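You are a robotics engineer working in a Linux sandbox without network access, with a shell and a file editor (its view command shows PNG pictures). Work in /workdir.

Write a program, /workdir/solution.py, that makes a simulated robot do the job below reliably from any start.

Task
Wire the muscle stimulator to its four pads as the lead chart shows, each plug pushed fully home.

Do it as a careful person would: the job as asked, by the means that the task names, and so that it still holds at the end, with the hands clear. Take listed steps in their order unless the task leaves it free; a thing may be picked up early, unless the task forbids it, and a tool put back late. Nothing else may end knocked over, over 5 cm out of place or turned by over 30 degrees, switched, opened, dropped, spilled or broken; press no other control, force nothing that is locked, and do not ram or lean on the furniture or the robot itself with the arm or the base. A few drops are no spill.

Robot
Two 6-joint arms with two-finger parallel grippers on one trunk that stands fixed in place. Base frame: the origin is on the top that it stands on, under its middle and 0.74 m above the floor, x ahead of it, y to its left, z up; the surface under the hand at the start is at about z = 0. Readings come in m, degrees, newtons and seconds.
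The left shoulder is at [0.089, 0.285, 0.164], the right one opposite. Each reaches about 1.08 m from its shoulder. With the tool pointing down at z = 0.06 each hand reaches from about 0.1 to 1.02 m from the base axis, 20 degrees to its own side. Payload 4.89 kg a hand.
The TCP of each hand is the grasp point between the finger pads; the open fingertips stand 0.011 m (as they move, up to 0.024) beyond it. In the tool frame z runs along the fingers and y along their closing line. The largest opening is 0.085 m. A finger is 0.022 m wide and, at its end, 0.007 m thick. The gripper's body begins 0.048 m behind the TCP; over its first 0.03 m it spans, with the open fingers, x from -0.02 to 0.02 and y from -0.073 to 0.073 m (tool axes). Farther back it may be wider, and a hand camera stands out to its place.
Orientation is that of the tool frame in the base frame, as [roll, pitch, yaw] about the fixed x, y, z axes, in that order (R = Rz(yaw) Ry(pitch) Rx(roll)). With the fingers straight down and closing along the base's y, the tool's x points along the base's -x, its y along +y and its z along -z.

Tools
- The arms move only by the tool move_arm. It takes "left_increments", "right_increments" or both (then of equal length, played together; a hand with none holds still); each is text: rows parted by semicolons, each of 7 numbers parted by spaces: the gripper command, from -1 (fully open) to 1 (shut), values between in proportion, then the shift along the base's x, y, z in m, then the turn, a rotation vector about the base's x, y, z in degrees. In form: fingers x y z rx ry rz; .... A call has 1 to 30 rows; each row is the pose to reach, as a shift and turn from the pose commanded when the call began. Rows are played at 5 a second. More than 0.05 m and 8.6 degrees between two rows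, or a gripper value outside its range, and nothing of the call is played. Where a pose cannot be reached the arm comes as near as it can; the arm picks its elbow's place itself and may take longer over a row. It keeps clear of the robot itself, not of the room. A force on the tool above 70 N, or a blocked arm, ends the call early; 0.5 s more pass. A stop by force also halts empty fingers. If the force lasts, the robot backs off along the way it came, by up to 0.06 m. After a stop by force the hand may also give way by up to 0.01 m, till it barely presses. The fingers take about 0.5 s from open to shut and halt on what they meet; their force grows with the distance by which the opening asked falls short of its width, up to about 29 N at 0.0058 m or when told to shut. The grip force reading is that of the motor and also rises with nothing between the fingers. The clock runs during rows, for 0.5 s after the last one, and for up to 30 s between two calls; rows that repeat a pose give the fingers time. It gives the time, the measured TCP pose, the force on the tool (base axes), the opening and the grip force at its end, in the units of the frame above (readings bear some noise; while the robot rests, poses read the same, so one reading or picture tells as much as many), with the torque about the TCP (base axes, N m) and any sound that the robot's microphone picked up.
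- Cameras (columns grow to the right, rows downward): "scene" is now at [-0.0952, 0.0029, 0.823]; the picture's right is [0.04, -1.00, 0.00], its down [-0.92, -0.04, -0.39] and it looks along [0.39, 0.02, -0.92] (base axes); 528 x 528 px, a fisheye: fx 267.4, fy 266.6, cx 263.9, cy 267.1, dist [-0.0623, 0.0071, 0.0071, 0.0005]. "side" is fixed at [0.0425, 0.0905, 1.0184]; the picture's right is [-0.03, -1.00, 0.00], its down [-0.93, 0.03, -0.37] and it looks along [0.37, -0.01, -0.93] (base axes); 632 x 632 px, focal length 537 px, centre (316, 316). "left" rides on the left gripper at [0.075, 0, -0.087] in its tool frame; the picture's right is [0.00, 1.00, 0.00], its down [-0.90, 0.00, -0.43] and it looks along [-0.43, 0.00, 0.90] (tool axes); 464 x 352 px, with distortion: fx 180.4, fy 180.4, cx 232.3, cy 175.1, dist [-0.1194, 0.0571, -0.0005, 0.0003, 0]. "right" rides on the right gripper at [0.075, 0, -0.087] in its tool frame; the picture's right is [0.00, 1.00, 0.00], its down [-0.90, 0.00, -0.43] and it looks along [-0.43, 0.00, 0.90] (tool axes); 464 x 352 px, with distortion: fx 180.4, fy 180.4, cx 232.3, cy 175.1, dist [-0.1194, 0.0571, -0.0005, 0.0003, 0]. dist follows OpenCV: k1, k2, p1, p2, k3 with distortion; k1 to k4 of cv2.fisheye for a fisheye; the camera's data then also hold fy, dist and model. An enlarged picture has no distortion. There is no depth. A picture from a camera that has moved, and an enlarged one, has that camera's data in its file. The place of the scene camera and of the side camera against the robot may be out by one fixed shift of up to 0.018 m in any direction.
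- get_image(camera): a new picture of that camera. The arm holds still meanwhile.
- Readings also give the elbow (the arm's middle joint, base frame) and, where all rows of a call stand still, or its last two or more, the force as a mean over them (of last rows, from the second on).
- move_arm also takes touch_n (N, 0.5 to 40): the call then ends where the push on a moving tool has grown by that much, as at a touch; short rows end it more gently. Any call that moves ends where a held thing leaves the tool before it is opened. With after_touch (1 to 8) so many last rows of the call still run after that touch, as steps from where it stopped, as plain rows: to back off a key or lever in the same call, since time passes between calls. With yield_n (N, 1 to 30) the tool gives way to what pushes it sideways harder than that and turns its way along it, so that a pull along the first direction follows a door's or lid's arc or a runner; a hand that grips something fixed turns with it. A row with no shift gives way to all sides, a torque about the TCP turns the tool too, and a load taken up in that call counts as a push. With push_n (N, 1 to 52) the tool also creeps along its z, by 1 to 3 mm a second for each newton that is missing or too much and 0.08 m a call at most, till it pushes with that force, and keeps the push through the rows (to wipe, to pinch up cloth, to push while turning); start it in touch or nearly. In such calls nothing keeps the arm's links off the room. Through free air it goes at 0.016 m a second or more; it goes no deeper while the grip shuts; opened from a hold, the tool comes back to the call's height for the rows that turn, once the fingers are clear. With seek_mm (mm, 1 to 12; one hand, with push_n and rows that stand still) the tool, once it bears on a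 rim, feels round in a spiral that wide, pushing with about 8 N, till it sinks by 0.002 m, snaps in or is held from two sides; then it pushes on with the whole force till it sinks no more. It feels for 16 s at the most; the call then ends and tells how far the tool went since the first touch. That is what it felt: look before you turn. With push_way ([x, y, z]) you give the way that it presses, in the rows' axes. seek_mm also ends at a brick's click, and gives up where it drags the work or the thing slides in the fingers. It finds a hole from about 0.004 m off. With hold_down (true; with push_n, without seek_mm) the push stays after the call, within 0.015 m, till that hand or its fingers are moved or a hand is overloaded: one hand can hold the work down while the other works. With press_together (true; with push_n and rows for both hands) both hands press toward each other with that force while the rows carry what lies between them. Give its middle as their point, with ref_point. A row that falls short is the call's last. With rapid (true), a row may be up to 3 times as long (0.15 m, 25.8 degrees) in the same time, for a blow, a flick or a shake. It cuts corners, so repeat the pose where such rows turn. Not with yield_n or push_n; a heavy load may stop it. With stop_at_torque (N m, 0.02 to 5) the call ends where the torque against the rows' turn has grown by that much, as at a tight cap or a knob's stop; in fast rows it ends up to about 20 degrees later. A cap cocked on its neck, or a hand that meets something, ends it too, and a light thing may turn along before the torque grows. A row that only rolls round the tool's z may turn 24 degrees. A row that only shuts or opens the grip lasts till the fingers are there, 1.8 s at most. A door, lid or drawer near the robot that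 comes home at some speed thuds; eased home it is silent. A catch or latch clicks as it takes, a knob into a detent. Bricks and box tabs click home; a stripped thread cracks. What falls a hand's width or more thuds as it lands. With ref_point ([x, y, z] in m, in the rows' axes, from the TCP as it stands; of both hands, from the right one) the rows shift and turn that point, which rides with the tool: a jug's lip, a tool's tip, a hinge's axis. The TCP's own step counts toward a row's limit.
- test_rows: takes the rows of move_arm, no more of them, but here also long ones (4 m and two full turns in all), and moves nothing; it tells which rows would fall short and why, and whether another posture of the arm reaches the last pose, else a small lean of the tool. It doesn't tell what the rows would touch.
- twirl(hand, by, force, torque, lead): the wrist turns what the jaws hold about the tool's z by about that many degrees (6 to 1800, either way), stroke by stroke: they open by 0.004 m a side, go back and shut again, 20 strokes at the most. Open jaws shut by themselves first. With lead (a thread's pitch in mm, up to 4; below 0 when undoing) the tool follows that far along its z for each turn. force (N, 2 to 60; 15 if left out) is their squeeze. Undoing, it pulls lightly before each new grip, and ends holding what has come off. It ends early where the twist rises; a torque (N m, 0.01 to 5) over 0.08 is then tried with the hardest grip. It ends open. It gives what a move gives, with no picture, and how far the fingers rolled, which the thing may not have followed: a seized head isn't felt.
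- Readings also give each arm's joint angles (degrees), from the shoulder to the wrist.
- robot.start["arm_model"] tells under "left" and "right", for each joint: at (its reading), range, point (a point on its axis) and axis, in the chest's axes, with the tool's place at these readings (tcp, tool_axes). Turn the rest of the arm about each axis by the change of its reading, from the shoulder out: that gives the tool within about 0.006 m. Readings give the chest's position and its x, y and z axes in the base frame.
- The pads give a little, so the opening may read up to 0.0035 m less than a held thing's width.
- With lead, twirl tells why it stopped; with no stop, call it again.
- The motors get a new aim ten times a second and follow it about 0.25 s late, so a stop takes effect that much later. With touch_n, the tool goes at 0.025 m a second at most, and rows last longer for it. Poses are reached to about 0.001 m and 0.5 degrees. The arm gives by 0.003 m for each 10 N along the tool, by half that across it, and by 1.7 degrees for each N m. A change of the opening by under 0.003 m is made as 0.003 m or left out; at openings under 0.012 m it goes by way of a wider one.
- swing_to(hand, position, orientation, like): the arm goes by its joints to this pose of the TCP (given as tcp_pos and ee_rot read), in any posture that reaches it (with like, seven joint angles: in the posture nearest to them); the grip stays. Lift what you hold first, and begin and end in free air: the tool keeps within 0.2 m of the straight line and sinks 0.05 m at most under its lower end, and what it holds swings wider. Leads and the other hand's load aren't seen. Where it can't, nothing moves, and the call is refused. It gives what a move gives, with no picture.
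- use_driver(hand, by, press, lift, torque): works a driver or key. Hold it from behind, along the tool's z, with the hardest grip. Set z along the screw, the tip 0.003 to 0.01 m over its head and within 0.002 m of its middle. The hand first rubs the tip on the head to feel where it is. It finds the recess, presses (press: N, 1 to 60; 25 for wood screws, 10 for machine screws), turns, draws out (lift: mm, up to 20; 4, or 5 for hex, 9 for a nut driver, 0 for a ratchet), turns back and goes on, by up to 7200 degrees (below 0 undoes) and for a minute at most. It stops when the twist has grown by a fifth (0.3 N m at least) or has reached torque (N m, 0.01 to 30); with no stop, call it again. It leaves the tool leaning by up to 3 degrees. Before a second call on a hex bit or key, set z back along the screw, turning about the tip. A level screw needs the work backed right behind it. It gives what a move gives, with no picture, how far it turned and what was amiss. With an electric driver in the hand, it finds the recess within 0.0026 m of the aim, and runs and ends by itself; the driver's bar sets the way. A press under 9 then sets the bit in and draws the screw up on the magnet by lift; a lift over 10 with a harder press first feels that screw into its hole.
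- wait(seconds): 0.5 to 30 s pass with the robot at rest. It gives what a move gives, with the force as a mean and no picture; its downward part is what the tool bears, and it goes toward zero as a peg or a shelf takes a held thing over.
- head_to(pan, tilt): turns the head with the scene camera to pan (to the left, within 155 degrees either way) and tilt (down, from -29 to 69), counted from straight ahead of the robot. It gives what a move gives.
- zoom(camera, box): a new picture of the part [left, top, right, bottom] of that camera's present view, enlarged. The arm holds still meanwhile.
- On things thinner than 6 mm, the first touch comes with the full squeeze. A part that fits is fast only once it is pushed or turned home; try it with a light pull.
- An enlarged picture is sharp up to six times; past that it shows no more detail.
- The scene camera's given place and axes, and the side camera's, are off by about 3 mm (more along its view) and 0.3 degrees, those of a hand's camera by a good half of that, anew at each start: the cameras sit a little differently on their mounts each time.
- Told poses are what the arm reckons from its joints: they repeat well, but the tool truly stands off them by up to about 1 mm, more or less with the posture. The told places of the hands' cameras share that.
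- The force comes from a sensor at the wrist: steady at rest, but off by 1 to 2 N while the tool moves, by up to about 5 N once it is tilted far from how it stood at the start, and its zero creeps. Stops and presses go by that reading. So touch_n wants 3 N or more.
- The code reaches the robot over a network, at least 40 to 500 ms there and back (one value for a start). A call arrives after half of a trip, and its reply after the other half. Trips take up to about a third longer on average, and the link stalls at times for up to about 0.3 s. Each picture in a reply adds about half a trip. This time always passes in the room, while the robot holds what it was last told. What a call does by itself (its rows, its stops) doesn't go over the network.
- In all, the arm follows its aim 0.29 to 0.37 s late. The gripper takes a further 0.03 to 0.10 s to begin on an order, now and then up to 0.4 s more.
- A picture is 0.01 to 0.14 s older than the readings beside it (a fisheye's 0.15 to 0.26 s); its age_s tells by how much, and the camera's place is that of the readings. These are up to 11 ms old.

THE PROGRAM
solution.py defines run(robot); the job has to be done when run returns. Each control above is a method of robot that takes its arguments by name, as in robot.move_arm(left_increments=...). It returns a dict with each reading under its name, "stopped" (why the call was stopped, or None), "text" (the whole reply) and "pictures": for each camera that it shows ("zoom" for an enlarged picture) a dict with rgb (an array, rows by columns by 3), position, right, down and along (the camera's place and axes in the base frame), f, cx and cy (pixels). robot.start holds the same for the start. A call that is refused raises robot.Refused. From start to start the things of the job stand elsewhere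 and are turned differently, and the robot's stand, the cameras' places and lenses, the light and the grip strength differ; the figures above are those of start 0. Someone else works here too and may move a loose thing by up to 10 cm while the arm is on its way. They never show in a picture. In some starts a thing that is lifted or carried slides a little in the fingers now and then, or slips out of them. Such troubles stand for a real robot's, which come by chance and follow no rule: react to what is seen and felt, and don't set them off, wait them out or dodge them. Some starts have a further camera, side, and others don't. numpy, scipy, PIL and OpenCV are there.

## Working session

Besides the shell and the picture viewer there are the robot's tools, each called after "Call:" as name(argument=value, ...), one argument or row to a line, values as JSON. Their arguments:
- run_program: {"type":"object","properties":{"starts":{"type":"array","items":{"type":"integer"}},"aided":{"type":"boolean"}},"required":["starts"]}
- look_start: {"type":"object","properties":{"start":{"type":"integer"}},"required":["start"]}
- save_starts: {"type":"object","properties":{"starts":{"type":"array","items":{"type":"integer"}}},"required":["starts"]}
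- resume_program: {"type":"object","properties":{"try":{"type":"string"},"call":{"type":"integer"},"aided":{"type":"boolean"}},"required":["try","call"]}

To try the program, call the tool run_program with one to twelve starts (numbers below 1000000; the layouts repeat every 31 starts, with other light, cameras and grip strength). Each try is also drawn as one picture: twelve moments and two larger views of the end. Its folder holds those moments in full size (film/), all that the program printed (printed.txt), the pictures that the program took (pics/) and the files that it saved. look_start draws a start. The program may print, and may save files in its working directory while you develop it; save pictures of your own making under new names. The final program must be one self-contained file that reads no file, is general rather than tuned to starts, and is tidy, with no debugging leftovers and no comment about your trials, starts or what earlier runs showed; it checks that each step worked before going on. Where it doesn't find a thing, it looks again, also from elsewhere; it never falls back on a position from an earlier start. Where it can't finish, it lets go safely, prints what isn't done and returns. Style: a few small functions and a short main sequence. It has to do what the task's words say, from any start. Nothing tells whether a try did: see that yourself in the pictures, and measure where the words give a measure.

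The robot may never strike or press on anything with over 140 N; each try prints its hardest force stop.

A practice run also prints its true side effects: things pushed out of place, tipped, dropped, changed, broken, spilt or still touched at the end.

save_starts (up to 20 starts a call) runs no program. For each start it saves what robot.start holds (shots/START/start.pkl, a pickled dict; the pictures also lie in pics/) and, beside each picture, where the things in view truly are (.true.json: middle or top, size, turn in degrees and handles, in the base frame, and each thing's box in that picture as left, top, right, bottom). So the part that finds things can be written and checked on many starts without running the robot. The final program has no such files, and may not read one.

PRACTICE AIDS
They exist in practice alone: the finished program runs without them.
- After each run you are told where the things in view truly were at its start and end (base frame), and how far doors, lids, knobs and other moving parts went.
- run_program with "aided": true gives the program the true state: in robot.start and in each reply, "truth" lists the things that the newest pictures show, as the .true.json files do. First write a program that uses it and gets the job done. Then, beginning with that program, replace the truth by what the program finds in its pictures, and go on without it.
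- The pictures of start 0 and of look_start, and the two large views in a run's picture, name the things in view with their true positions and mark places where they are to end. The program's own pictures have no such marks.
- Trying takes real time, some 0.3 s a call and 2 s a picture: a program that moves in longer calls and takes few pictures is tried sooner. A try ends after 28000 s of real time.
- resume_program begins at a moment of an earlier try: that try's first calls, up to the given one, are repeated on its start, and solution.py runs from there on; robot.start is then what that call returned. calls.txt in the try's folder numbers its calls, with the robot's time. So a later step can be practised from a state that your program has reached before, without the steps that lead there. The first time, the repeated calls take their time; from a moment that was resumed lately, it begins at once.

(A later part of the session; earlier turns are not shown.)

```bash
cd /workdir; cat src/p2_arm.py src/p3_scene.py; cat sv.py
```

```text
# ---------------------------------------------------------------- the arms

SHOULDER, UPPER_ARM, FOREARM, SIDESTEP, WRIST, TOOL = np.array([0.06, -0.42, 0.164]), 0.425, 0.392, 0.134, 0.1, 0.242
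MIRROR = {'right': np.array([1, 1, 1]), 'left': np.array([1, -1, 1])}
LIMITS = np.array([[-160, 160], [-85, 100], [12, 163], [-58, 265], [15, 165], [-168, 168]])
OTHER = {'right': 'left', 'left': 'right'}
LINK_CAPS = np.array([0, 0, 0, 0.012])
PARK = np.array([80, -15, 45, 30, 90, 0])
FINGERTIP, PAD_HALF = 0.0235, 0.011
LENS_PLACE, LENS_AXES = np.array([0.075, 0, -0.087]), np.array([[0, -0.9, -0.43], [1, 0, 0], [0, -0.43, 0.9]])
# Balls (x, y, z, radius) that cover the nearly shut hand and its camera, in the tool frame.
HAND_BALLS = np.array([(x, side * y, z, r) for side in (1, -1) for x, y, z, r in (
    (0.006, 0.017, 0.018, 0.005), (-0.006, 0.017, 0.018, 0.005), (0, 0.014, 0.005, 0.01), (0, 0.019, -0.01, 0.012),
    (0, 0.03, -0.03, 0.016), (0, 0.038, -0.05, 0.018), (0, 0.048, -0.07, 0.019))] + [
    (0.081, 0, -0.1, 0.026), (0.05, 0, -0.125, 0.02), (-0.016, 0, -0.06, 0.02), (0, 0, -0.1, 0.04), (0, 0, -0.14, 0.04),
    (0, 0, -0.19, 0.042)])
FINGER_BALLS = HAND_BALLS[:, 2] > 0
HEEL = np.array([[-0.046, 0, -0.098, 0.014]])  # It stands out from the hand's back, opposite the camera.
KNUCKLE_EDGES = np.array([(0.0165, y, z, 0) for y in (0.019, -0.019) for z in np.linspace(-0.06, -0.02, 11)])


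def ball_chain(start, end, radius, count):
    return np.c_[np.linspace(start, end, count), np.full(count, radius)]


POST_BALLS = np.vstack([ball_chain([0, 0, 0.02], [-0.1, 0, 0.8], 0.03, 20), [[0.035, 0, 0.085, 0.03]]])


def forward(hand, q):
    """The TCP pose at these joint angles, and balls covering the arm's outer links and its base."""
    pan, lift, elbow, pitch, swing, roll = np.radians(q)
    out, side = np.array([np.cos(pan), np.sin(pan), 0]), np.array([-np.sin(pan), np.cos(pan), 0])
    joint = SHOULDER + UPPER_ARM * (np.sin(lift) * out + np.cos(lift) * UP)
    wrist = joint + FOREARM * (np.sin(lift + elbow) * out + np.cos(lift + elbow) * UP)
    slope = lift + elbow - pitch
    ahead, below = np.cos(slope) * out - np.sin(slope) * UP, -np.sin(slope) * out - np.cos(slope) * UP
    flange = wrist + SIDESTEP * side + WRIST * ahead
    z = np.sin(swing) * below + np.cos(swing) * side
    x = -np.cos(roll) * ahead - np.sin(roll) * np.cross(z, ahead)
    links = np.vstack([ball_chain(flange, flange - WRIST * ahead, 0.045, 3),
                       ball_chain(wrist + 0.07 * side, wrist - 0.013 * side, 0.045, 3),
                       ball_chain(wrist, joint, 0.045, 8), ball_chain(joint, joint + 0.147 * side, (0.058, 0.07, 0.097), 3),
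                       ball_chain(joint + 0.138 * side, SHOULDER + 0.138 * side, 0.052, 8)[1:-1]])
    base = np.vstack([ball_chain(SHOULDER * [1, 1, 0], SHOULDER - 0.1 * UP, 0.075, 2),
                      ball_chain(SHOULDER - 0.06 * UP, SHOULDER + 0.02 * UP, 0.06, 3),
                      ball_chain(SHOULDER + 0.05 * side, SHOULDER + 0.136 * side, 0.058, 4)])
    m = MIRROR[hand]
    R = np.c_[x * m, np.cross(z * m, x * m), z * m]
    return ((flange + TOOL * z) * m, R), links * np.r_[m, 1], base * np.r_[m, 1]


def hand_balls(pose, balls=HAND_BALLS):
    return np.c_[balls[:, :3] @ pose[1].T + pose[0], balls[:, 3]]


def arm_balls(hand, q):
    pose, links, base = forward(hand, q)
    return np.vstack([hand_balls(pose), links, base + [0, 0, 0, 0.003]])


def strictly(gap):
    """A gap that the robot itself keeps, where falling short counts for much more."""
    return np.minimum(gap, 6 * gap)


def arms_apart(ours, theirs):
    """The room between one arm's balls and each set of the other's; the hands may come closer than the links."""
    gaps = cdist(theirs.reshape(-1, 4)[:, :3], ours[:, :3]).reshape(-1, len(ours), len(ours)) - theirs[..., 3:] - ours[:, 3]
    gaps[:, :len(HAND_BALLS), :len(HAND_BALLS)] += 0.016
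    return strictly(gaps.min((1, 2)) - 0.028)


def gaps_between(ours, theirs):
    """For each of our balls, the gap to the nearest of theirs."""
    return (cdist(ours[:, :3], theirs[:, :3]) - theirs[:, 3]).min(1) - ours[:, 3]


def inverse(hand, pose):
    """Joint angles for a TCP pose, elbow up, or None."""
    p, x, z = (v * MIRROR[hand] for v in (pose[0], pose[1][:, 0], pose[1][:, 2]))
    flange = p - TOOL * z - SHOULDER
    if np.hypot(*flange[:2]) <= SIDESTEP:
        return None
    pan = np.arctan2(flange[1], flange[0]) - np.arcsin(SIDESTEP / np.hypot(*flange[:2]))
    out, side = np.array([np.cos(pan), np.sin(pan), 0]), np.array([-np.sin(pan), np.cos(pan), 0])
    slope = np.arctan2(-z @ out, -z[2])
    ahead = np.cos(slope) * out - np.sin(slope) * UP
    wrist = flange - SIDESTEP * side - WRIST * ahead
    cosine = (wrist @ wrist - UPPER_ARM ** 2 - FOREARM ** 2) / (2 * UPPER_ARM * FOREARM)
    if abs(cosine) > 1:
        return None
    elbow = np.arccos(cosine)
    lift = np.arctan2(wrist @ out, wrist[2]) - np.arctan2(FOREARM * np.sin(elbow), UPPER_ARM + FOREARM * cosine)
    q = np.degrees([pan, lift, elbow, lift + elbow - slope, np.arccos(np.clip(z @ side, -1, 1)),
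                    np.arctan2(-x @ np.cross(z, ahead), -x @ ahead)])
    return q if ((q > LIMITS[:, 0]) & (q < LIMITS[:, 1])).all() else None


def spin(hand, pose):
    """How far the joints have turned the hand about the vertical at a pose."""
    q = inverse(hand, pose)
    return 0 if q is None else q[0] - q[5]


def shifted(pose, by):
    return pose[0] + by, pose[1]


def between(a, b, share):
    turning = Rotation.from_matrix(b[1] @ a[1].T).as_rotvec(degrees=True)
    return a[0] + share * (b[0] - a[0]), turn(turning, share) @ a[1]


def rows_apart(a, b, step):
    return max(np.linalg.norm(a[0] - b[0]) / step, angle_of(a[1] @ b[1].T) / 7)


def straight(start, end, step):
    """Poses along a straight line, one for each row."""
    count = max(1, int(np.ceil(rows_apart(start, end, step))))
    return [between(start, end, k / count) for k in range(1, count + 1)]


def through(corners, step):
    """Poses from corner to corner; each corner is repeated, so that it is not cut."""
    return [pose for a, b in zip(corners, corners[1:]) for pose in straight(a, b, step) + [b]]


def swung(hand, start, end, step):
    """Poses on the way from one set of joint angles to another, one for each row."""
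    probe = [forward(hand, q)[0] for q in np.linspace(start, end, 13)]
    count = int(np.ceil(12.5 * max(rows_apart(a, b, step) for a, b in zip(probe, probe[1:]))))
    return [forward(hand, q)[0] for q in np.linspace(start, end, count + 1)[1:]]


class Arm:
    """One arm, with its latest readings, the sounds of this step, balls that cover it and the pose it was last told."""

    def __init__(self, robot, hand):
        self.robot, self.hand, self.heard = robot, hand, ''
        self.read(robot.start)
        self.told, self.opening, self.bracing = self.pose, min(self.width, 0.085), False
        self.taken_at, self.anchor, self.docked, self.lens_shift = None, None, False, 0

    def read(self, reply):
        def value(name):
            return np.array(reply[f'{self.hand}_{name}'])
        self.pose = value('tcp_pos'), Rotation.from_euler('xyz', value('ee_rot'), degrees=True).as_matrix()
        self.q, self.width, self.force = np.delete(value('joint angles'), 2), value('width'), value('wrist_force')
        self.stopped = reply['stopped']
        self.heard += reply['text'].partition('heard:')[2].partition('\n')[0]
        self.balls = arm_balls(self.hand, self.q)

    def play(self, poses, at_once=20, **options):
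        """Go through these poses, so many in each call; False if the arm was stopped or fell short."""
        for first in range(0, len(poses), at_once):
            part, start = poses[first:first + at_once], self.told
            rows = [[1 - self.opening / 0.0425, *(p - start[0]),
                     *Rotation.from_matrix(R @ start[1].T).as_rotvec(degrees=True)] for p, R in part]
            text = '; '.join(' '.join(f'{number:.5f}' for number in row) for row in rows)
            try:
                self.read(self.robot.move_arm(**{f'{self.hand}_increments': text}, **options))
            except self.robot.Refused as refusal:
                raise Trouble(f'a move of the {self.hand} arm was refused: {refusal}') from refusal
            load, (p, R) = np.linalg.norm(self.force), part[-1]
            if self.stopped or np.linalg.norm(self.pose[0] - p) > 0.003 + 0.0004 * load \
                    or angle_of(self.pose[1] @ R.T) > 3 + 0.1 * load:
                self.told = self.pose
                return False
            self.told = between(part[-1], self.pose, 0.25 if load < 2.5 else 0)
        return True

    def follow(self, poses, **options):
        if not self.play(poses, **options):
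            raise Trouble(f'the {self.hand} arm did not get there: {self.stopped}')

    def go(self, pose, step=0.04, **options):
        self.follow(straight(self.told, pose, step), **options)

    def grip(self, opening):
        self.opening = opening
        self.play([self.told])

    def take(self, anchor):
        """Shut the fingers on a lead whose other end is plugged in at this anchor, if any."""
        self.taken_at, self.anchor = self.pose, anchor
        self.grip(0)

    def release(self, opening):
        self.grip(opening)
        self.taken_at, self.anchor, self.docked = None, None, False

    def look(self, at, zoom):
        """An undistorted picture from the hand camera, enlarged round a point."""
        lens, (p, R) = self.robot.start['pictures'][self.hand], self.pose
        size = np.array(lens['rgb'].shape[1::-1])
        ray = (R.T @ (at - p) - LENS_PLACE) @ LENS_AXES
        middle = np.clip(lens['f'] * ray[:2] / ray[2] + size / 2, size / zoom / 2, size - size / zoom / 2)
        pic = enlarged(self.robot, self.hand, [middle - size / zoom / 2, middle + size / zoom / 2])
        return dict(pic, position=pic['position'] + self.lens_shift * R[:, 1])


# ---------------------------------------------------------------- the scene

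@dataclass
class Lead:
    """A line of the chart, with the ends ('pad', 'output') that were put in and what has been tried so far.

    An end is done once it has been heard to snap in, unless it is seen to stand out by a gap afterwards.
    """
    colour: str
    output: int
    letter: str
    pad: int
    seated: set = field(default_factory=set)
    snapped: set = field(default_factory=set)
    gaps: dict = field(default_factory=dict)
    landings: list = field(default_factory=list)
    setbacks: list = field(default_factory=list)
    grips_tried: list = field(default_factory=list)
    braces_tried: list = field(default_factory=list)
    tries: int = 0
    snags: int = 0
    tugs: int = 0
    slides: int = 0
    moved: bool = False

    def undone(self):
        return [end for end in THINGS if end not in self.snapped or self.gaps.get(end, 0) > HOME]

    def unplug(self, end):
        self.seated.discard(end)
        self.snapped.discard(end)
        self.gaps.pop(end, None)


@dataclass
class Scene:
    """What the head camera shows. Marks are the points of the table that have a lead's colour."""
    eye: np.ndarray
    arms: dict
    leads: list
    poses: dict
    first: 'Scene' = None
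    wall: float = 9.0
    clutter: np.ndarray = None
    tall: np.ndarray = None
    marks: dict = field(default_factory=dict)
    cords: dict = field(default_factory=dict)
    plugs: dict = field(default_factory=dict)
    obstacles: list = field(default_factory=list)
    braces: dict = field(default_factory=dict)

    def hole(self, lead, end):
        """Where this end of the lead belongs, and the way that it goes in."""
        pose = self.poses[end]
        if end == 'pad':
            return placed(pose, PADS[lead.pad]), -UP
        return placed(pose, SOCKETS[lead.output]), heading(pose[3])

    def by_the_board(self, xy):
        """Which places lie on the board's side of the table, and not on the stimulator's."""
        return abs(xy[..., 1] - self.poses['pad'][1]) < abs(xy[..., 1] - self.poses['output'][1])

    def lies_away(self, lead):
        return not len(self.marks[lead.colour]) or not self.by_the_board(self.marks[lead.colour].mean(0))

    def seated_body(self, lead, end, length):
        hole, way = self.hole(lead, end)
        return hole - np.linspace(0.004, length, 8)[:, None] * way

    def anchor(self, lead):
        """Where the cord leaves the seated plug of a half-wired lead; None for any other lead."""
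        return self.seated_body(lead, *lead.seated, BODY + SLEEVE)[-1] if len(lead.seated) == 1 else None

    def shadow(self, points):
        """The points of the table that these points hide from the head camera."""
        return (self.eye + (points - self.eye) * self.eye[2] / (self.eye[2] - points[..., 2:]))[..., :2]

    def cover(self, end):
        """The points of the table that the board or the stimulator stands on or hides."""
        box, top = SHAPES[end]
        return self.shadow(np.vstack([footprint(self.poses[end], box, z) for z in np.linspace(0, top, 5)]))

    def map_obstacles(self):
        """List what stands on the table, each as the points that it covers and its height."""
        board, case = self.poses['pad'], self.poses['output']
        found = [(self.clutter, 0.2), (self.tall, 0.32), (footprint(case, CASE), CASE_TOP), (footprint(board, BOARD), BOARD_TOP),
                 (np.vstack([ring(pad, 0.012, 12)[0] for pad in placed(board, PADS)]), PADS[0, 2])]
        for lead in self.leads:
            for end in lead.seated.difference(lead.undone()):
                body = self.seated_body(lead, end, 0.045)
                found.append((np.vstack([ring(point, PLUG_RADIUS, 6)[0] for point in body]), body[-1, 2] + PLUG_RADIUS))
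        self.obstacles = [(cKDTree(points[:, :2]), top) for points, top in found if len(points)]
        self.braces = {}

    def gap_to(self, balls):
        """The least gap between these balls and what stands on the table."""
        gaps = []
        for tree, top in self.obstacles:
            beside, above = tree.query(balls[:, :2])[0], balls[:, 2] - top
            gaps.append(np.where(beside < 0.0036, above, np.hypot(beside, np.maximum(above, 0))) - balls[:, 3])
        return np.min(gaps)


def footprint(pose, box, z=0):
    return placed(pose, at_height(grid(box[::2], box[1::2], 0.005), z).reshape(-1, 3))


def distance_to(xy, points, most=1.0):
    """How far each of the places xy lies from the nearest of the points, on the table."""
    if not len(points):
        return np.full(np.shape(xy)[:-1], most)
    tree = cKDTree(np.asarray(points)[:, :2])
    return np.minimum(tree.query(np.asarray(xy)[..., :2], distance_upper_bound=most)[0], most)


def near(xy, points, distance):
    return distance_to(xy, points, distance) < distance


class Head:
    """The camera on the robot's head."""

    def __init__(self, robot):
        self.robot, self.lens, self.chart, self.first = robot, None, None, None
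< truncated lines 327-332 >
...   def correct(self, shift):
        """Take the camera to stand off its told place by this shift, and forget what was surveyed before."""
        self.shift, self.first = shift, None
        self.lens, self.chart = self.corrected(self.lens), self.corrected(self.chart)

    def aim(self, pan):
        self.robot.head_to(pan=pan, tilt=67)
        self.lens = self.corrected(self.robot.get_image(camera='scene')['pictures']['scene'])

    def look(self, points):
        """An undistorted picture that takes in these points."""
        pixels = project(self.lens, points)
        middle, half = (pixels.min(0) + pixels.max(0)) / 2, np.ptp(pixels, axis=0).max() / 2
        box = np.clip([middle - half, middle + half], 0, self.lens['rgb'].shape[1::-1])
        return self.corrected(enlarged(self.robot, 'scene', box))

    def look_over(self, xs, ys):
        return self.look([[x, y, 0] for x in np.linspace(*xs, 3) for y in np.linspace(*ys, 3)])

    def behind_chart(self, xy):
        """Which places on the table the chart hides."""
        sheet = np.linalg.inv(chart_sheet(find_bars(self.chart)))
        spots = cv2.perspectiveTransform(project(self.chart, at_height(xy, 0)), sheet)
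        return inside(spots[..., 0], spots[..., 1], (-0.3, 1.3, -2.5, 3.6))


def find_wall(view, xy):
    """The y of the dark crease at the foot of a wall to the left, if there is one."""
    view = view[xy[:, 0, 0] > 0.25]
    wide, narrow = (ndimage.gaussian_filter1d(view.mean(-1), width, 1) for width in (12, 2))
    cords = ndimage.maximum_filter(np.max([tint(view, colour) for colour in HUES], 0) > 0.25, 5)
    dip = np.median((wide - narrow) * ~cords, 0) * (xy[0, :, 1] > 0.5)
    return xy[0, dip.argmax(), 1] if dip.max() > 0.1 else 9.0


def large_parts(mask, gap, area, step):
    """The parts of a mask, joined over this gap, that cover at least this area."""
    parts, _ = ndimage.label(cv2.dilate(np.uint8(mask), disc(gap, step)))
    return (np.bincount(parts.ravel(), mask.ravel())[parts] * step ** 2 > area) & (parts > 0)


def long_parts(mask, gap, length, step):
    """The parts of a mask, joined over this gap, that reach over at least this length."""
    parts, _ = ndimage.label(cv2.dilate(np.uint8(mask), disc(gap, step)))
    spans = [np.hypot(*(np.array(parts[box].shape) * step - gap)) for box in ndimage.find_objects(parts)]
    return np.array([0, *spans])[parts] > length


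def find_clutter(view, step, known):
    """Mask of whatever else stands on the table, with all that it hides."""
    edges = (ndimage.gaussian_gradient_magnitude(view.mean(-1), 0.002 / step) > 15 * step) & ~known
    edges &= large_parts(edges, 0.012, 0.0006, step)
    border = int(0.05 / step)
    closed = cv2.morphologyEx(np.pad(np.uint8(edges), border), cv2.MORPH_CLOSE, disc(0.06, step))
    closed[-border:] = closed[:, :border] = 1
    filled = ndimage.binary_fill_holes(closed)[border:-border, border:-border]
    return filled & large_parts(filled, step, 0.003, step)


def find_flats(pics):
    """Poses of the board, which takes the leads' pad ends, and of the stimulator."""
    poses = {}
    for end, low, high, least in ('pad', (0.1, -0.3), (0.55, 0.6), 0.45), ('output', (0.2, -0.1), (0.5, 0.7), 0.35):
        found = (find_flat(pics, end, low, high, range(-most, most + 1, 3), least) for most in (45, 87))
        poses[end] = next((pose for pose in found if pose is not None), None)
        if poses[end] is None:
            raise Trouble(f'the {THINGS[end]} is not in view')
    return poses


def find_leads(scene, masks, xy, step):
    """Note the marks, the cord and the loose plugs of each lead, each spot with the height of what it lies on."""
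    board = scene.shadow(footprint(scene.poses['pad'], BOARD, BOARD_TOP))
    for colour, mask in masks.items():
        mask = mask * long_parts(mask > 0.5, 0.009, 0.044, step)
        scene.marks[colour], scene.cords[colour], scene.plugs[colour] = xy[mask > 0.5], [], []
        lead = next(lead for lead in scene.leads if lead.colour == colour)
        if len(scene.marks[colour]):
            crop = ndimage.find_objects(cv2.dilate(np.uint8(mask > 0.5), disc(0.02, step)))[0]
            seated = [spot for end in lead.seated for spot in scene.shadow(scene.seated_body(lead, end, 0.05))]
            cord = find_cord(mask[crop], xy[crop], step, range(0, 180, 10), 0.015)
            slant = (scene.marks[colour].mean(0) - scene.eye[:2]) / scene.eye[2]
            plugs = find_plugs(mask[crop], xy[crop], step, range(0, 360, 10), slant)
            scene.cords[colour] = [spot for spot in cord if not near(spot, seated, 0.05) and not near(spot, plugs, 0.03)]
            scene.plugs[colour] = [plug for plug in plugs if not near(plug, seated, 0.02)][:2 - len(lead.seated)]
            for spot in scene.cords[colour] + scene.plugs[colour]:
                spot[2] = BOARD_TOP * near(spot, board, 0.004)


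def check_seats(head, scene, end, leads):
    """Measure how deep these leads' plugs sit at this end; those that are gone count as loose again."""
    pose, box = scene.poses[end], BOARD if end == 'pad' else (-0.12, 0.06, -0.11, 0.11)
    pic = head.look(footprint(pose, box, 0.04))
    scene.poses[end] = fit_flat(pic, end, pose)
    for lead in leads:
        gap = seat_gap(pic, lead.colour, *scene.hole(lead, end))
        if gap is not None:
            lead.gaps[end] = gap
        elif not plug_before(pic, lead.colour, *scene.hole(lead, end)):
            lead.unplug(end)
    scene.poses[end] = pose


def map_table(scene, head, pics):
    """Find the leads, and what else stands on the table, in the head camera's pictures."""
    step = 0.0015
    xy = grid((0.0, -0.5), (0.66, 1.0), step)
    view = top_view(pics, at_height(xy, 0.004))
    scene.wall = find_wall(view, xy)
    bases = near(xy, scene.shadow(np.vstack([forward(hand, PARK)[2][:, :3] for hand in MIRROR])), 0.11)
    post = near(xy, scene.shadow(POST_BALLS[[0, 1, 2, -1], :3]), 0.07)
    label = near(xy, scene.shadow(footprint(scene.poses['output'], LABEL, CASE_TOP)), 0.008)
    things = near(xy, np.vstack([scene.cover(end) for end in THINGS]), 0.025)
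    masks = {colour: lead_mask(view, colour, step) * ~label for colour in HUES}
    masks['blue'] *= ~near(xy, scene.shadow(np.vstack([forward(hand, PARK)[2][3:, :3] for hand in MIRROR])), 0.085)
    coloured = cv2.dilate(np.uint8(sum(masks.values()) > 0.5), disc(0.022, step)) > 0
    chart = head.behind_chart(xy)
    clutter = chart | find_clutter(view, step, bases | post | things | coloured | (xy[..., 1] > scene.wall - 0.03))
    scene.clutter = xy[::4, ::4][clutter[::4, ::4]]
    scene.first = head.first = head.first or scene
    scene.clutter = np.unique(np.vstack([scene.clutter, scene.first.clutter]), axis=0)
    topless = scene.shadow(at_height(scene.clutter, 0.2))[:, 0] > xy[..., 0].max()  # Its top is not surveyed.
    scene.tall = scene.clutter[topless & ~near(scene.clutter, xy[::4, ::4][chart[::4, ::4]], 0.08)]
    find_leads(scene, {colour: mask * ~clutter * (xy[..., 1] < scene.wall + 0.01) for colour, mask in masks.items()},
               xy, step)
    scene.map_obstacles()


def survey(head, arms, leads):
    """Find everything on the table; both arms have to be parked."""
    pics = [head.look_over((0.02, 0.66), (y - 0.24, y + 0.24)) for y in (-0.24, 0.22, 0.7)]
    scene = Scene(pics[0]['position'], arms, leads, find_flats(pics))
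    popped = any('pop' in arm.heard for arm in arms.values())
    for end in THINGS:
        if doubtful := [lead for lead in leads if end in lead.seated and (popped or end in lead.undone())]:
            check_seats(head, scene, end, doubtful)
    for arm in arms.values():
        arm.heard = ''
    map_table(scene, head, pics)
    return scene


def look_at_chart(head):
    """An enlarged picture of the lead chart."""
    for y in (0.15, -0.1, 0.4, -0.35):
        wide = head.look_over((0.45, 0.9), (y - 0.28, y + 0.28))
        with suppress(Trouble):
            corners = np.float32([[[-0.4, -2.5], [1.4, -2.5], [-0.4, 4], [1.4, 4]]])
            pixels = cv2.perspectiveTransform(corners, chart_sheet(find_bars(wide)))[0] - [wide['cx'], wide['cy']]
            return head.look(wide['position'] + wide['along'] * wide['f'] + pixels @ [wide['right'], wide['down']])
    raise Trouble('the lead chart is not in view')


def read_wiring(head):
    """The leads as the chart lists them, each with its output and its pad."""
    head.chart = look_at_chart(head)
    board = find_flats([head.look_over((0.02, 0.66), (y - 0.24, y + 0.24)) for y in (-0.1, 0.35)])['pad']
    letters = read_pads(head.look(footprint(board, 1.15 * np.array(BOARD))), board)
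    return [Lead(colour, output, letter, letters.index(letter))
            for output, (colour, letter) in enumerate(read_chart(head.chart))]


# ---------------------------------------------------------------- keeping clear

def clearance(scene, hand, pose, alone=False):
    """The least gap, at this pose, between the arm and the scene, itself and (unless alone) the other arm."""
    q = inverse(hand, pose)
    if q is None:
        return -1
    (_, links, base), tool = forward(hand, q), hand_balls(pose)
    balls, wide = np.vstack([tool, links]), np.vstack([tool, hand_balls(pose, HEEL), links + LINK_CAPS])
    own = min(gaps_between(balls[:len(tool) + 6], base).min() - 0.032, gaps_between(tool, links[8:]).min() - 0.03,
              (LIMITS[2, 1] - 4.3 - q[2]) / 200)
    gaps = [strictly(own), scene.wall - 0.005 - (balls[:, 1] + balls[:, 3]).max(), scene.gap_to(wide),
            np.subtract(*np.vstack([tool[~FINGER_BALLS], wide[len(tool):]])[:, 2:].T).min() + 0.01,
            gaps_between(balls, POST_BALLS).min()]
    if not alone:
        gaps.append(arms_apart(np.vstack([balls, base]), scene.arms[OTHER[hand]].balls)[0])
    return min(gaps)


def room(scene, hand, *poses):
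    return min(clearance(scene, hand, pose) for pose in poses)


def best_of(options, gap_of, enough=0.015, least=0.002):
    """Of (cost, option) pairs, the option with the most room for its cost; None if none has room."""
    best, score = None, -np.inf
    for cost, option in sorted(options, key=lambda pair: pair[0]):
        if enough - cost <= score:
            break
        gap = min(gap_of(option), enough)
        if gap > least and gap - cost > score:
            best, score = option, gap - cost
    return best


def ways(arm, stops):
    """(cost, joint angles) of ways through these stops: direct, raised or swung out at the ends, or round by the front."""
    for detours in product([(0, 0), (0, 10), (0, 20), (0, 35), (15, 5), (30, 15)], repeat=2):
        first, last = (q - [out, up, 0, up / 2, 0, 0] for q, (out, up) in zip((stops[0], stops[-1]), detours))
        yield np.sum(detours) / 4000, [stops[0], first, *stops[1:-1], last, stops[-1]]
    ends = [forward(arm.hand, q)[0] for q in (stops[0], stops[-1])]
    for *p, (_, R) in product((0.25, 0.37, 0.5), (-0.3, -0.15, 0, 0.15), (0.2, 0.3, 0.42), ends):
        hub = np.array(p) * MIRROR[arm.hand]
        if (q := inverse(arm.hand, (hub, R))) is not None:
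            there, on = np.diff([stop[0] - stop[5] for stop in (stops[0], q, stops[-1])])
            wound = (abs(there) + abs(on) - abs(there + on)) * (arm.taken_at is not None)
            yield sum(np.linalg.norm(hub - end[0]) for end in ends) / 70 + wound / 20000, [stops[0], q, stops[-1]]


def travel(arm, scene, goal, via=(), step=0.045, least=-0.005):
    """Swing the arm to a pose by the shortest way that passes everything and leaves a held lead's cord slack."""
    stops = [inverse(arm.hand, pose) for pose in (arm.told, *via, goal)]
    stops[0] = arm.q if stops[0] is None else stops[0]
    if any(q is None for q in stops):
        raise Trouble(f'that is out of the {arm.hand} arm\'s reach')

    def path(corners):
        return [pose for a, b in zip(corners, corners[1:]) for pose in swung(arm.hand, a, b, step)] or [goal]

    def gap(corners):
        least_gap, floor = 1, min(arm.told[0][2], goal[0][2]) - 0.04
        for pose in path(corners):
            if least_gap > least and min(np.linalg.norm(pose[0] - end[0]) for end in (arm.told, goal)) > 0.03:
                slack = 1 if arm.anchor is None else CORD - np.linalg.norm(pose[0] - arm.anchor)
                least_gap = min(least_gap, clearance(scene, arm.hand, pose), pose[0][2] - floor, slack)
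        return least_gap
    corners = best_of(ways(arm, stops), gap, 0.02, least)
    if corners is None:
        raise Trouble(f'the {arm.hand} arm has no clear way there')
    arm.follow(path(corners))


def rise(arm, scene):
    """Raise the hand from among the wired cords. One that has caught on it is felt, and slackened till it drops off."""
    for roll in (0, 0, 20, -40, 0):
        p, R = arm.told
        lift, floor = max(0.26 - p[2], 0), min(clearance(scene, arm.hand, arm.told), 0) - 0.002
        tops = [(p + share * lift * (UP + ahead * X), turn(R[:, 0], roll) @ R)
                for share, ahead in product((1, 0.7, 0.4), (0, 0.3, 0.7))]
        top = next((top for top in tops if room(scene, arm.hand, *straight(arm.told, top, 0.02)) > floor), None)
        if top is None or lift < 0.02 or arm.play(straight(arm.told, top, 0.005), 30, touch_n=3.5) or not arm.stopped:
            return
        DEBUG.append(('caught', arm.told[0]))
        arm.play(straight(arm.told, between(arm.told, (p, R), min(0.04 / max(arm.told[0][2] - p[2], 0.001), 1)), 0.01))


def retire(arm, scene):
    """Take an empty hand to where it parks."""
    if any(lead.seated for lead in scene.leads):
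        rise(arm, scene)
    travel(arm, scene, forward(arm.hand, PARK)[0], least=-9)


# sv.py run item... : top views of the surveys before these work items
from tv1 import *
import re
def state(run,k):
    L=open(f'runs/{run}/log.txt').read().split('\n'); W=[i for i,l in enumerate(L) if "'work'" in l]+[len(L)-1]; i=W[k-1]
    Zs=[(j,int(re.search(r' z(\d+)',L[j]).group(1))) for j in range(i) if 'look<look_over' in L[j]][-3:]
    if "'state'" in L[i-1] or i==len(L)-1 and any("'state'" in l for l in L):
        return scene_of(run,Zs[0][1],eval(L[i-1].strip())[1] if "'state'" in L[i-1] else {c:['pad','output'] for c in HUES})
    seated={}; end=None; fl=0
    for l in L[Zs[0][0]:i]:
        if "('flat'" in l:
            y=eval(re.search(r'array\((\[.*\])\)',l).group(1)); end=y
        m=re.search(r"'seat', '(\w+)', ([-\d.]+)",l)
        if m and float(m.group(2))>0.4: seated.setdefault(m.group(1),[]).append(end)
    sc,pics=scene_of(run,Zs[0][1])
    seated={c:['pad' if abs(y[1]-sc.poses['pad'][1])<0.05 else 'output' for y in v] for c,v in seated.items()}
    return scene_of(run,Zs[0][1],seated)
if __name__=='__main__':
    ims=[]; run=sys.argv[1]
    for a in sys.argv[2:]:
        if ':' in a: run,a=a.split(':')
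        sc,pics=state(run,int(a)); im=draw(sc,pics)[20:,70:680].copy(); cv2.putText(im,f'{run} {a}',(3,14),0,0.5,(255,255,0),1); ims.append(im)
    show(ims,2 if len(ims)<7 else 3)
```

```bash
cd /workdir; cat src/p6_main.py; sed -n 1,200p src/p4_plugs.py
```

```text
# ---------------------------------------------------------------- the job

MOST_STEPS, MOST_SLIDES, MOST_TUGS = 90, 3, 5


def open_work(scene):
    """The leads that are not wired or lie against the robot, the most urgent first.

    The pads nearer the stimulator come first, so that no cord arches over a pad that is still empty.
    But no further lead is fetched while two lie loose by the board.
    """
    crowded = sum(len(lead.seated) < 2 and not scene.lies_away(lead) for lead in scene.leads) > 1

    def urgency(lead):
        away = scene.lies_away(lead)
        return lead.tries // 5, not lead.seated, not must_go(scene, lead), crowded and away, -PADS[lead.pad, 1], away, lead.output
    return (sorted([lead for lead in scene.leads if lead.undone()], key=urgency)
            or sorted([lead for lead in scene.leads if lies_at_foot(scene, lead)], key=lambda lead: lead.tugs))


def plan_step(scene, lead):
    """What to do next for a lead: the place that is concerned, the action and its further arguments."""
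    case, loose = scene.poses['output'], [end for end in THINGS if end not in lead.seated]
    tug = scene.hole(lead, 'pad')[0], tug_cord, []
    if not lead.undone():
        if lead.tugs >= MOST_TUGS:
            raise Trouble('its cord stays by the robot')
        return tug
    for end in lead.undone():
        if end in lead.seated and setbacks_at(lead, scene.hole(lead, end)[0]) < 4:
            return scene.hole(lead, end)[0], push_again, [end]
    if not loose:
        raise Trouble('its plug does not go home')
    if lead.slides < MOST_SLIDES and not setbacks_at(lead, case) and (choice := plan_slide(scene)):
        return case, slide_back, choice
    grips = {end: usable_grips(scene, lead, end) for end in loose}
    if choice := choose_plug(scene, lead, grips):
        return choice[0], plug_in, choice
    if choice := plan_move(scene, lead, grips):
        return choice[1], move_lead, choice
    if loose != ['output'] or lead.tugs >= MOST_TUGS:
        raise Trouble('there is no room to move it')
    return tug


def put_back(arm, scene):
    arm.play(straight(arm.told, shifted(arm.told, 0.03 * UP), 0.02))
    travel(arm, scene, shifted(arm.taken_at, 0.04 * UP), step=0.03)
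    arm.play(straight(arm.told, shifted(arm.taken_at, 0.003 * UP), 0.005), touch_n=6)


def withdraw(scene):
    """Put back what a hand still holds, lift the hands clear and park both arms."""
    arms = sorted(scene.arms.values(), key=lambda arm: not arm.bracing)
    for arm in arms:
        if arm.taken_at is not None and arm.width > 0.001 and not arm.docked:
            with suppress(Trouble):
                put_back(arm, scene)
        if arm.bracing:
            ease_off(arm)
        elif arm.opening == 0 or arm.pose[0][2] < 0.1:
            let_go(arm)
    for arm in arms + arms:
        if abs(arm.q - PARK).max() > 3:
            with suppress(Trouble):
                retire(arm, scene)


def calibrate(head, scene):
    """Correct the hand cameras' places by the fingers, and the head camera's by where a hand camera sees the board."""
    for arm in scene.arms.values():
        arm.lens_shift -= finger_middle(arm.look(arm.pose[0], 3), arm.pose, arm.width, 0.007)
        DEBUG.append(('lens', arm.lens_shift))
    head.calibrated, lead = True, scene.leads[0]
    _, hand, lean, _ = usable_grips(scene, lead, 'pad')[0]
    try:
        carry(scene.arms[hand], scene, lead, 'pad', planned_hold(lean))
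    finally:
        withdraw(scene)
    board = scene.poses['pad']
    if locate(scene, 'pad', head.look(footprint(board, 1.25 * np.array(BOARD)))):
        head.correct(at_height(board[:2], 0) - scene.poses['pad'][:3])
        DEBUG.append(('shift', head.shift))


def take_step(scene):
    """Do one step for the most urgent lead that allows one."""
    for lead in open_work(scene):
        try:
            place, action, arguments = plan_step(scene, lead)
        except FAILURES as trouble:
            print(f'{lead.colour} lead: {trouble}')
            continue
        DEBUG.append(('state', {l.colour: list(l.seated) for l in scene.leads}))
        DEBUG.append(('work', lead.colour, lead.undone(), action.__name__, place, arguments[1:] if action is plug_in else arguments[2:] if action in (slide_back, tug_cord) else ''))
        lead.tries += 1
        try:
            action(scene, lead, *arguments)
        except FAILURES as trouble:
            print(f'{lead.colour} lead: {trouble}')
            lead.setbacks.append(place[:2])
        return withdraw(scene)
    for lead in scene.leads:
        lead.setbacks.clear()
    raise Trouble('no lead can be worked on')


def clear_the_view(arms):
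    """Raise the arms that are not parked, then swing them to where they park."""
    arms = [arm for arm in arms.values() if abs(arm.q - PARK).max() > 3]
    for arm in arms:
        arm.opening = GAPE
        arm.play(swung(arm.hand, arm.q, np.r_[arm.q[0], PARK[1:]], 0.045))
    for arm in arms:
        arm.play(swung(arm.hand, arm.q, PARK, 0.045))


def report(leads):
    """Print what is left undone."""
    ends = [f'the {lead.colour} lead into {f"pad {lead.letter}" if end == "pad" else f"output {lead.output + 1}"}'
            for lead in leads for end in lead.undone()]
    print('Not done:', ', '.join(ends) or ('laying the cords clear of the robot' if leads else 'none of the wiring'))


def run(robot):
    arms, head, leads = {hand: Arm(robot, hand) for hand in MIRROR}, Head(robot), []
    pans = [0, 15, -15, 30, 0, 8]
    head.aim(pans.pop(0))
    for _ in range(MOST_STEPS):
        try:
            clear_the_view(arms)
            leads = leads or read_wiring(head)
            scene = survey(head, arms, leads)
            if not head.calibrated:
                calibrate(head, scene)
            elif open_work(scene):
                take_step(scene)
            else:
                return
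        except FAILURES as trouble:
            print(trouble)
            if not pans:
                break
            head.aim(pans.pop(0))
    report(leads)
# ---------------------------------------------------------------- taking a plug

GAPE, MOST_WINDING = 0.026, 240
LEANS = {'pad': (48, 42, 55, 36), 'output': (7, 16, -5, -12, -20)}


def tool_axes(way, across, lean):
    """Tool axes with the fingers leaning from 'across' toward 'way', and the camera on that side."""
    way, side, across = plug_axes(way, across).T
    z = np.sin(np.radians(lean)) * way + np.cos(np.radians(lean)) * across
    return np.c_[np.cross(side, z), side, z]


def grasp_pose(spot, lean, behind, height):
    """TCP pose with the pads' lowest corner this far behind and above a spot."""
    R = tool_axes(heading(spot[3]), -UP, lean)
    corner = spot[:3] + height * UP - behind * heading(spot[3])
    return corner - R @ [-PAD_HALF * np.sign(lean), 0, FINGERTIP], R


def plug_grasp(plug, lean):
    """TCP pose that takes a lying plug by the rear part of its body."""
    height, slope = PLUG_RADIUS - 0.0004, np.radians(abs(lean))
    span = min(height / np.tan(slope), 2 * PAD_HALF * np.cos(slope)) - height * np.tan(slope)
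    return grasp_pose(plug, lean, 0.006 + max(-lean / 2000, 0) + np.sign(lean) * span / 2, 0.0004)


def planned_hold(lean):
    """The middle and the axis, in the tool frame, of a plug taken with this lean."""
    p, R = plug_grasp(np.zeros(4), lean)
    return (PLUG_RADIUS * UP - p) @ R, X @ R


def in_base(pose, hold):
    return pose[0] + pose[1] @ hold[0], pose[1] @ hold[1]


def backed(pose, distance):
    return shifted(pose, -distance * pose[1][:, 2])


def grasp_room(scene, hand, colour, spot, grasp, opening, own):
    """The least gap round the hand as it comes down on a lead's spot, leaving out that lead within this half width."""
    gaps = [room(scene, hand, shifted(grasp, spot[2] * UP), backed(grasp, 0.045), backed(grasp, 0.09))]
    for other, marks in scene.marks.items():
        x, y, z = ((at_height(marks, spot[2] + 0.003) - grasp[0]) @ grasp[1]).T
        apart = np.max([abs(x) - PAD_HALF, abs(y) - opening / 2 - 0.007, z - FINGERTIP], 0)
        gaps.append(0.004 + 3 * apart[(abs(y) > own) | (other != colour)].min(initial=1))
    return min(gaps)


def plug_room(scene, lead, plug, hand, lean, own=0.011):
    """The room for taking a plug, also if it should prove to lie a little askew."""
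    askew = [plug_grasp(plug + [0, 0, plug[2], twist], lean) for twist in (-12, 12)]
    return min(grasp_room(scene, hand, lead.colour, plug, plug_grasp(plug, lean), GAPE, own), 0.012 + room(scene, hand, *askew))


def usable_grips(scene, lead, end):
    """(cost, hand, lean of the fingers, spin at the hole) for each way in which this end can be put in, the best first."""
    for least in (-0.001, -0.007, -0.014):
        grips = [(0.001 * rank + choice[1] + 0.005 * lead.grips_tried.count((end, hand, lean)), hand, lean,
                  spin(hand, entry_pose(planned_hold(lean), *scene.hole(lead, end), choice[0], 0)))
                 for hand, (rank, lean) in product(MIRROR, enumerate(LEANS[end]))
                 if (choice := choose_across(scene, lead, end, hand, planned_hold(lean), least))]
        if any(lead.grips_tried.count((end, *grip[1:3])) < 2 for grip in grips):
            break
    if not grips:
        raise Trouble(f'its {end} is out of reach')
    return sorted(grips)


def winding(plug, hand, lean, final):
    """How far the hand turns from taking a plug to this final spin; too far, and the cord winds round it."""
    return abs(spin(hand, plug_grasp(plug, lean)) - final)


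def setbacks_at(lead, spot):
    return sum(near(spot, [other], 0.025) for other in lead.setbacks)


def lies_well(scene, lead):
    """Whether a loose lead lies near its pad, under nothing and with nothing tall in between."""
    marks, plugs, hole = scene.marks[lead.colour], np.array(scene.plugs[lead.colour]), scene.hole(lead, 'pad')[0]
    if len(plugs) < 2 or not (near(plugs, [hole], 0.47) & scene.by_the_board(plugs)).all():
        return False
    tall = np.vstack([scene.clutter, footprint(scene.poses['output'], CASE)[:, :2]])
    return lead.moved or not (pinned_by(scene, lead) or near(np.linspace(marks[::10], hole[:2], 20), tall, 0.012).any())


def choose_plug(scene, lead, grips):
    """(plug, end, hand, lean) for the lead's next plug, such that a loose second one can be taken after it; or None."""
    plugs, (end, *later) = scene.plugs[lead.colour], grips
    if later and not lies_well(scene, lead):
        return None

    def gap(option):
        plug, _, hand, lean = option
        second = [max(plug_room(scene, lead, other, *grip[1:3], 1) for grip in grips['output'])
                  for other in plugs if other is not plug]
        return min([plug_room(scene, lead, plug, hand, lean)] + [max(gap, 0.003) if lead.moved else gap for gap in second])
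    options = []
    for plug, (cost, hand, lean, final) in product(plugs, grips[end]):
        wound, setbacks = winding(plug, hand, lean, final), setbacks_at(lead, plug)
        if setbacks < 2 and wound < MOST_WINDING + 60 * (lead.tries >= 3):
            cost += distance_to(plug, [scene.hole(lead, end)[0]]) / 1000 + 0.004 * setbacks + max(wound - 140, 0) / 15000
            options.append((cost, (plug, end, hand, lean)))
    return best_of(options, gap)


def sight(arm, colour, spot, z, finder):
    """Of the poses that the finder picks out in the hand camera's view, the one most like this spot."""
    step = 0.001
    xy = grid(spot[:2] - 0.06, spot[:2] + 0.06, step)
    view = top_view([arm.look(spot[:3] + z * UP, 2.2)], at_height(xy, spot[2] + z))
    found = [other + [0, 0, spot[2], 0]
             for other in finder(lead_mask(view, colour, step), xy, step, spot[3] + np.arange(-45, 46, 3))
             if near(other, [spot], 0.03)]
    if not found:
        raise Trouble(f'the {colour} lead is not where it was')
    return min(found, key=lambda other: np.linalg.norm(other[:2] - spot[:2]) + abs(other[3] - spot[3]) / 2000)


def come_down(arm, scene, grasp, leeway):
    """Lower the open fingers to a grasp; whatever lies beneath them may stop them short by this leeway."""
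    if clearance(scene, arm.hand, grasp) < -0.012:
        raise Trouble('there is no room for the hand')
    arm.go(shifted(backed(grasp, 0.012), 0.01 * UP), 0.03)
    arm.play(straight(arm.told, grasp, 0.004), touch_n=6)
    if np.linalg.norm(arm.pose[0] - grasp[0]) > leeway:
        raise Trouble('something lies in the way of the fingers')


def pick_plug(arm, scene, lead, plug, lean):
    """Pick a plug off the table; gives its middle and axis in the tool frame."""
    arm.opening = GAPE
    travel(arm, scene, backed(plug_grasp(plug, lean), 0.09))
    plug = sight(arm, lead.colour, plug, PLUG_RADIUS, find_plugs)
    come_down(arm, scene, plug_grasp(plug, lean), 0.0028)
    middle = plug[:3] + PLUG_RADIUS * UP
    pic = arm.look(middle, 4.5)
    middle, axis = fit_plug(pic, lead.colour, middle, heading(plug[3]), (0.003, 0.003, 0.003, 5, 3))
    if cord_beside(pic, middle - 0.002 * UP, axis, HUES, (-0.02, 0.009), (0.008, 0.0125)):
        lead.setbacks.append(plug[:2])
        raise Trouble('a cord lies across its plug')
    if abs(ahead := (middle - plug[:3]) @ heading(plug[3])) > 0.0012:
        arm.play([shifted(arm.told, ahead * heading(plug[3]))])
    sag = turn(Y, 0.5 + lean / 20)  # The weight of the cord turns the plug a little in the fingers.
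    hold = (middle - arm.pose[0]) @ arm.pose[1] * [1, 0, 1], sag @ unit(axis @ arm.pose[1] * [1, 0, 1])
    DEBUG.append(('hold', *hold))
    arm.take(scene.anchor(lead))
    arm.go(shifted(arm.told, 0.08 * UP), 0.02)
    return check_hold(arm, lead.colour, hold)


def check_hold(arm, colour, hold):
    """How the plug sits in the fingers now."""
    if not 0.009 < arm.width < 0.0135:
        raise Trouble(f'the {colour} plug is not in the fingers')
    pic = arm.look(in_base(arm.pose, hold)[0] + 0.003 * arm.pose[1] @ hold[1], 4.5)
    middle, axis = in_base(arm.pose, hold)
    off = (fit_plug(pic, colour, middle, axis, (0.004, 0.003, 0.0002, 0.1, 0.1))[0] - middle) @ arm.pose[1]
    aside = hold[0][1] + off[1]
    aside += finger_middle(pic, shifted(arm.pose, aside * arm.pose[1][:, 1]), arm.width, 0.0008)
    DEBUG.append(('aside', round(float(hold[0][1] + off[1]) * 1e3, 2), round(float(aside) * 1e3, 2), round(float(off @ hold[1]) * 1e3, 1)))
    return hold[0] * [1, 0, 1] + aside * Y + off @ hold[1] * hold[1], hold[1]


def leaving(pose):
    """Two poses that take the open fingers off a lead: backward, then upward."""
    return backed(pose, 0.05), shifted(backed(pose, 0.05), 0.07 * UP)


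def let_go(arm, opening=GAPE):
    arm.release(opening)
    clear, above = leaving(arm.told)
    arm.play(straight(arm.told, clear, 0.02) + straight(clear, above, 0.03))


# ---------------------------------------------------------------- plugging in

MISSES = (0, 0), (0, 1.6), (0, -1.6), (1.5, 0), (-1.5, 0), (0, 3.2), (0, -3.2)


def entry_pose(hold, hole, way, across, depth):
    """TCP pose that puts the held pin's tip this deep into a hole, with the fingers leaning to 'across'."""
    R = plug_axes(way, across) @ plug_axes(hold[1], UP).T
    return hole + (depth - PIN - BODY / 2) * way - R @ hold[0], R


def viewpoints(hold, end, hole, way, across):
    """Poses on the way to a hole: to take in the whole thing, to aim, to come down from, and just before the hole."""
    pose = entry_pose(hold, hole, way, across, 0)
    if end == 'pad':
        return [(hole + 0.16 * UP - 0.05 * across, tool_axes(way, across, 62)),
                *(shifted(pose, z * UP) for z in (0.04, 0.025, 0.005))]
    return [shifted(pose, by) for by in (0.05 * way + 0.06 * UP - 0.08 * across, 0.025 * way + 0.068 * UP,
                                         0.046 * UP - 0.006 * way, -0.006 * way)]


def stretch(hand, pose):
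```

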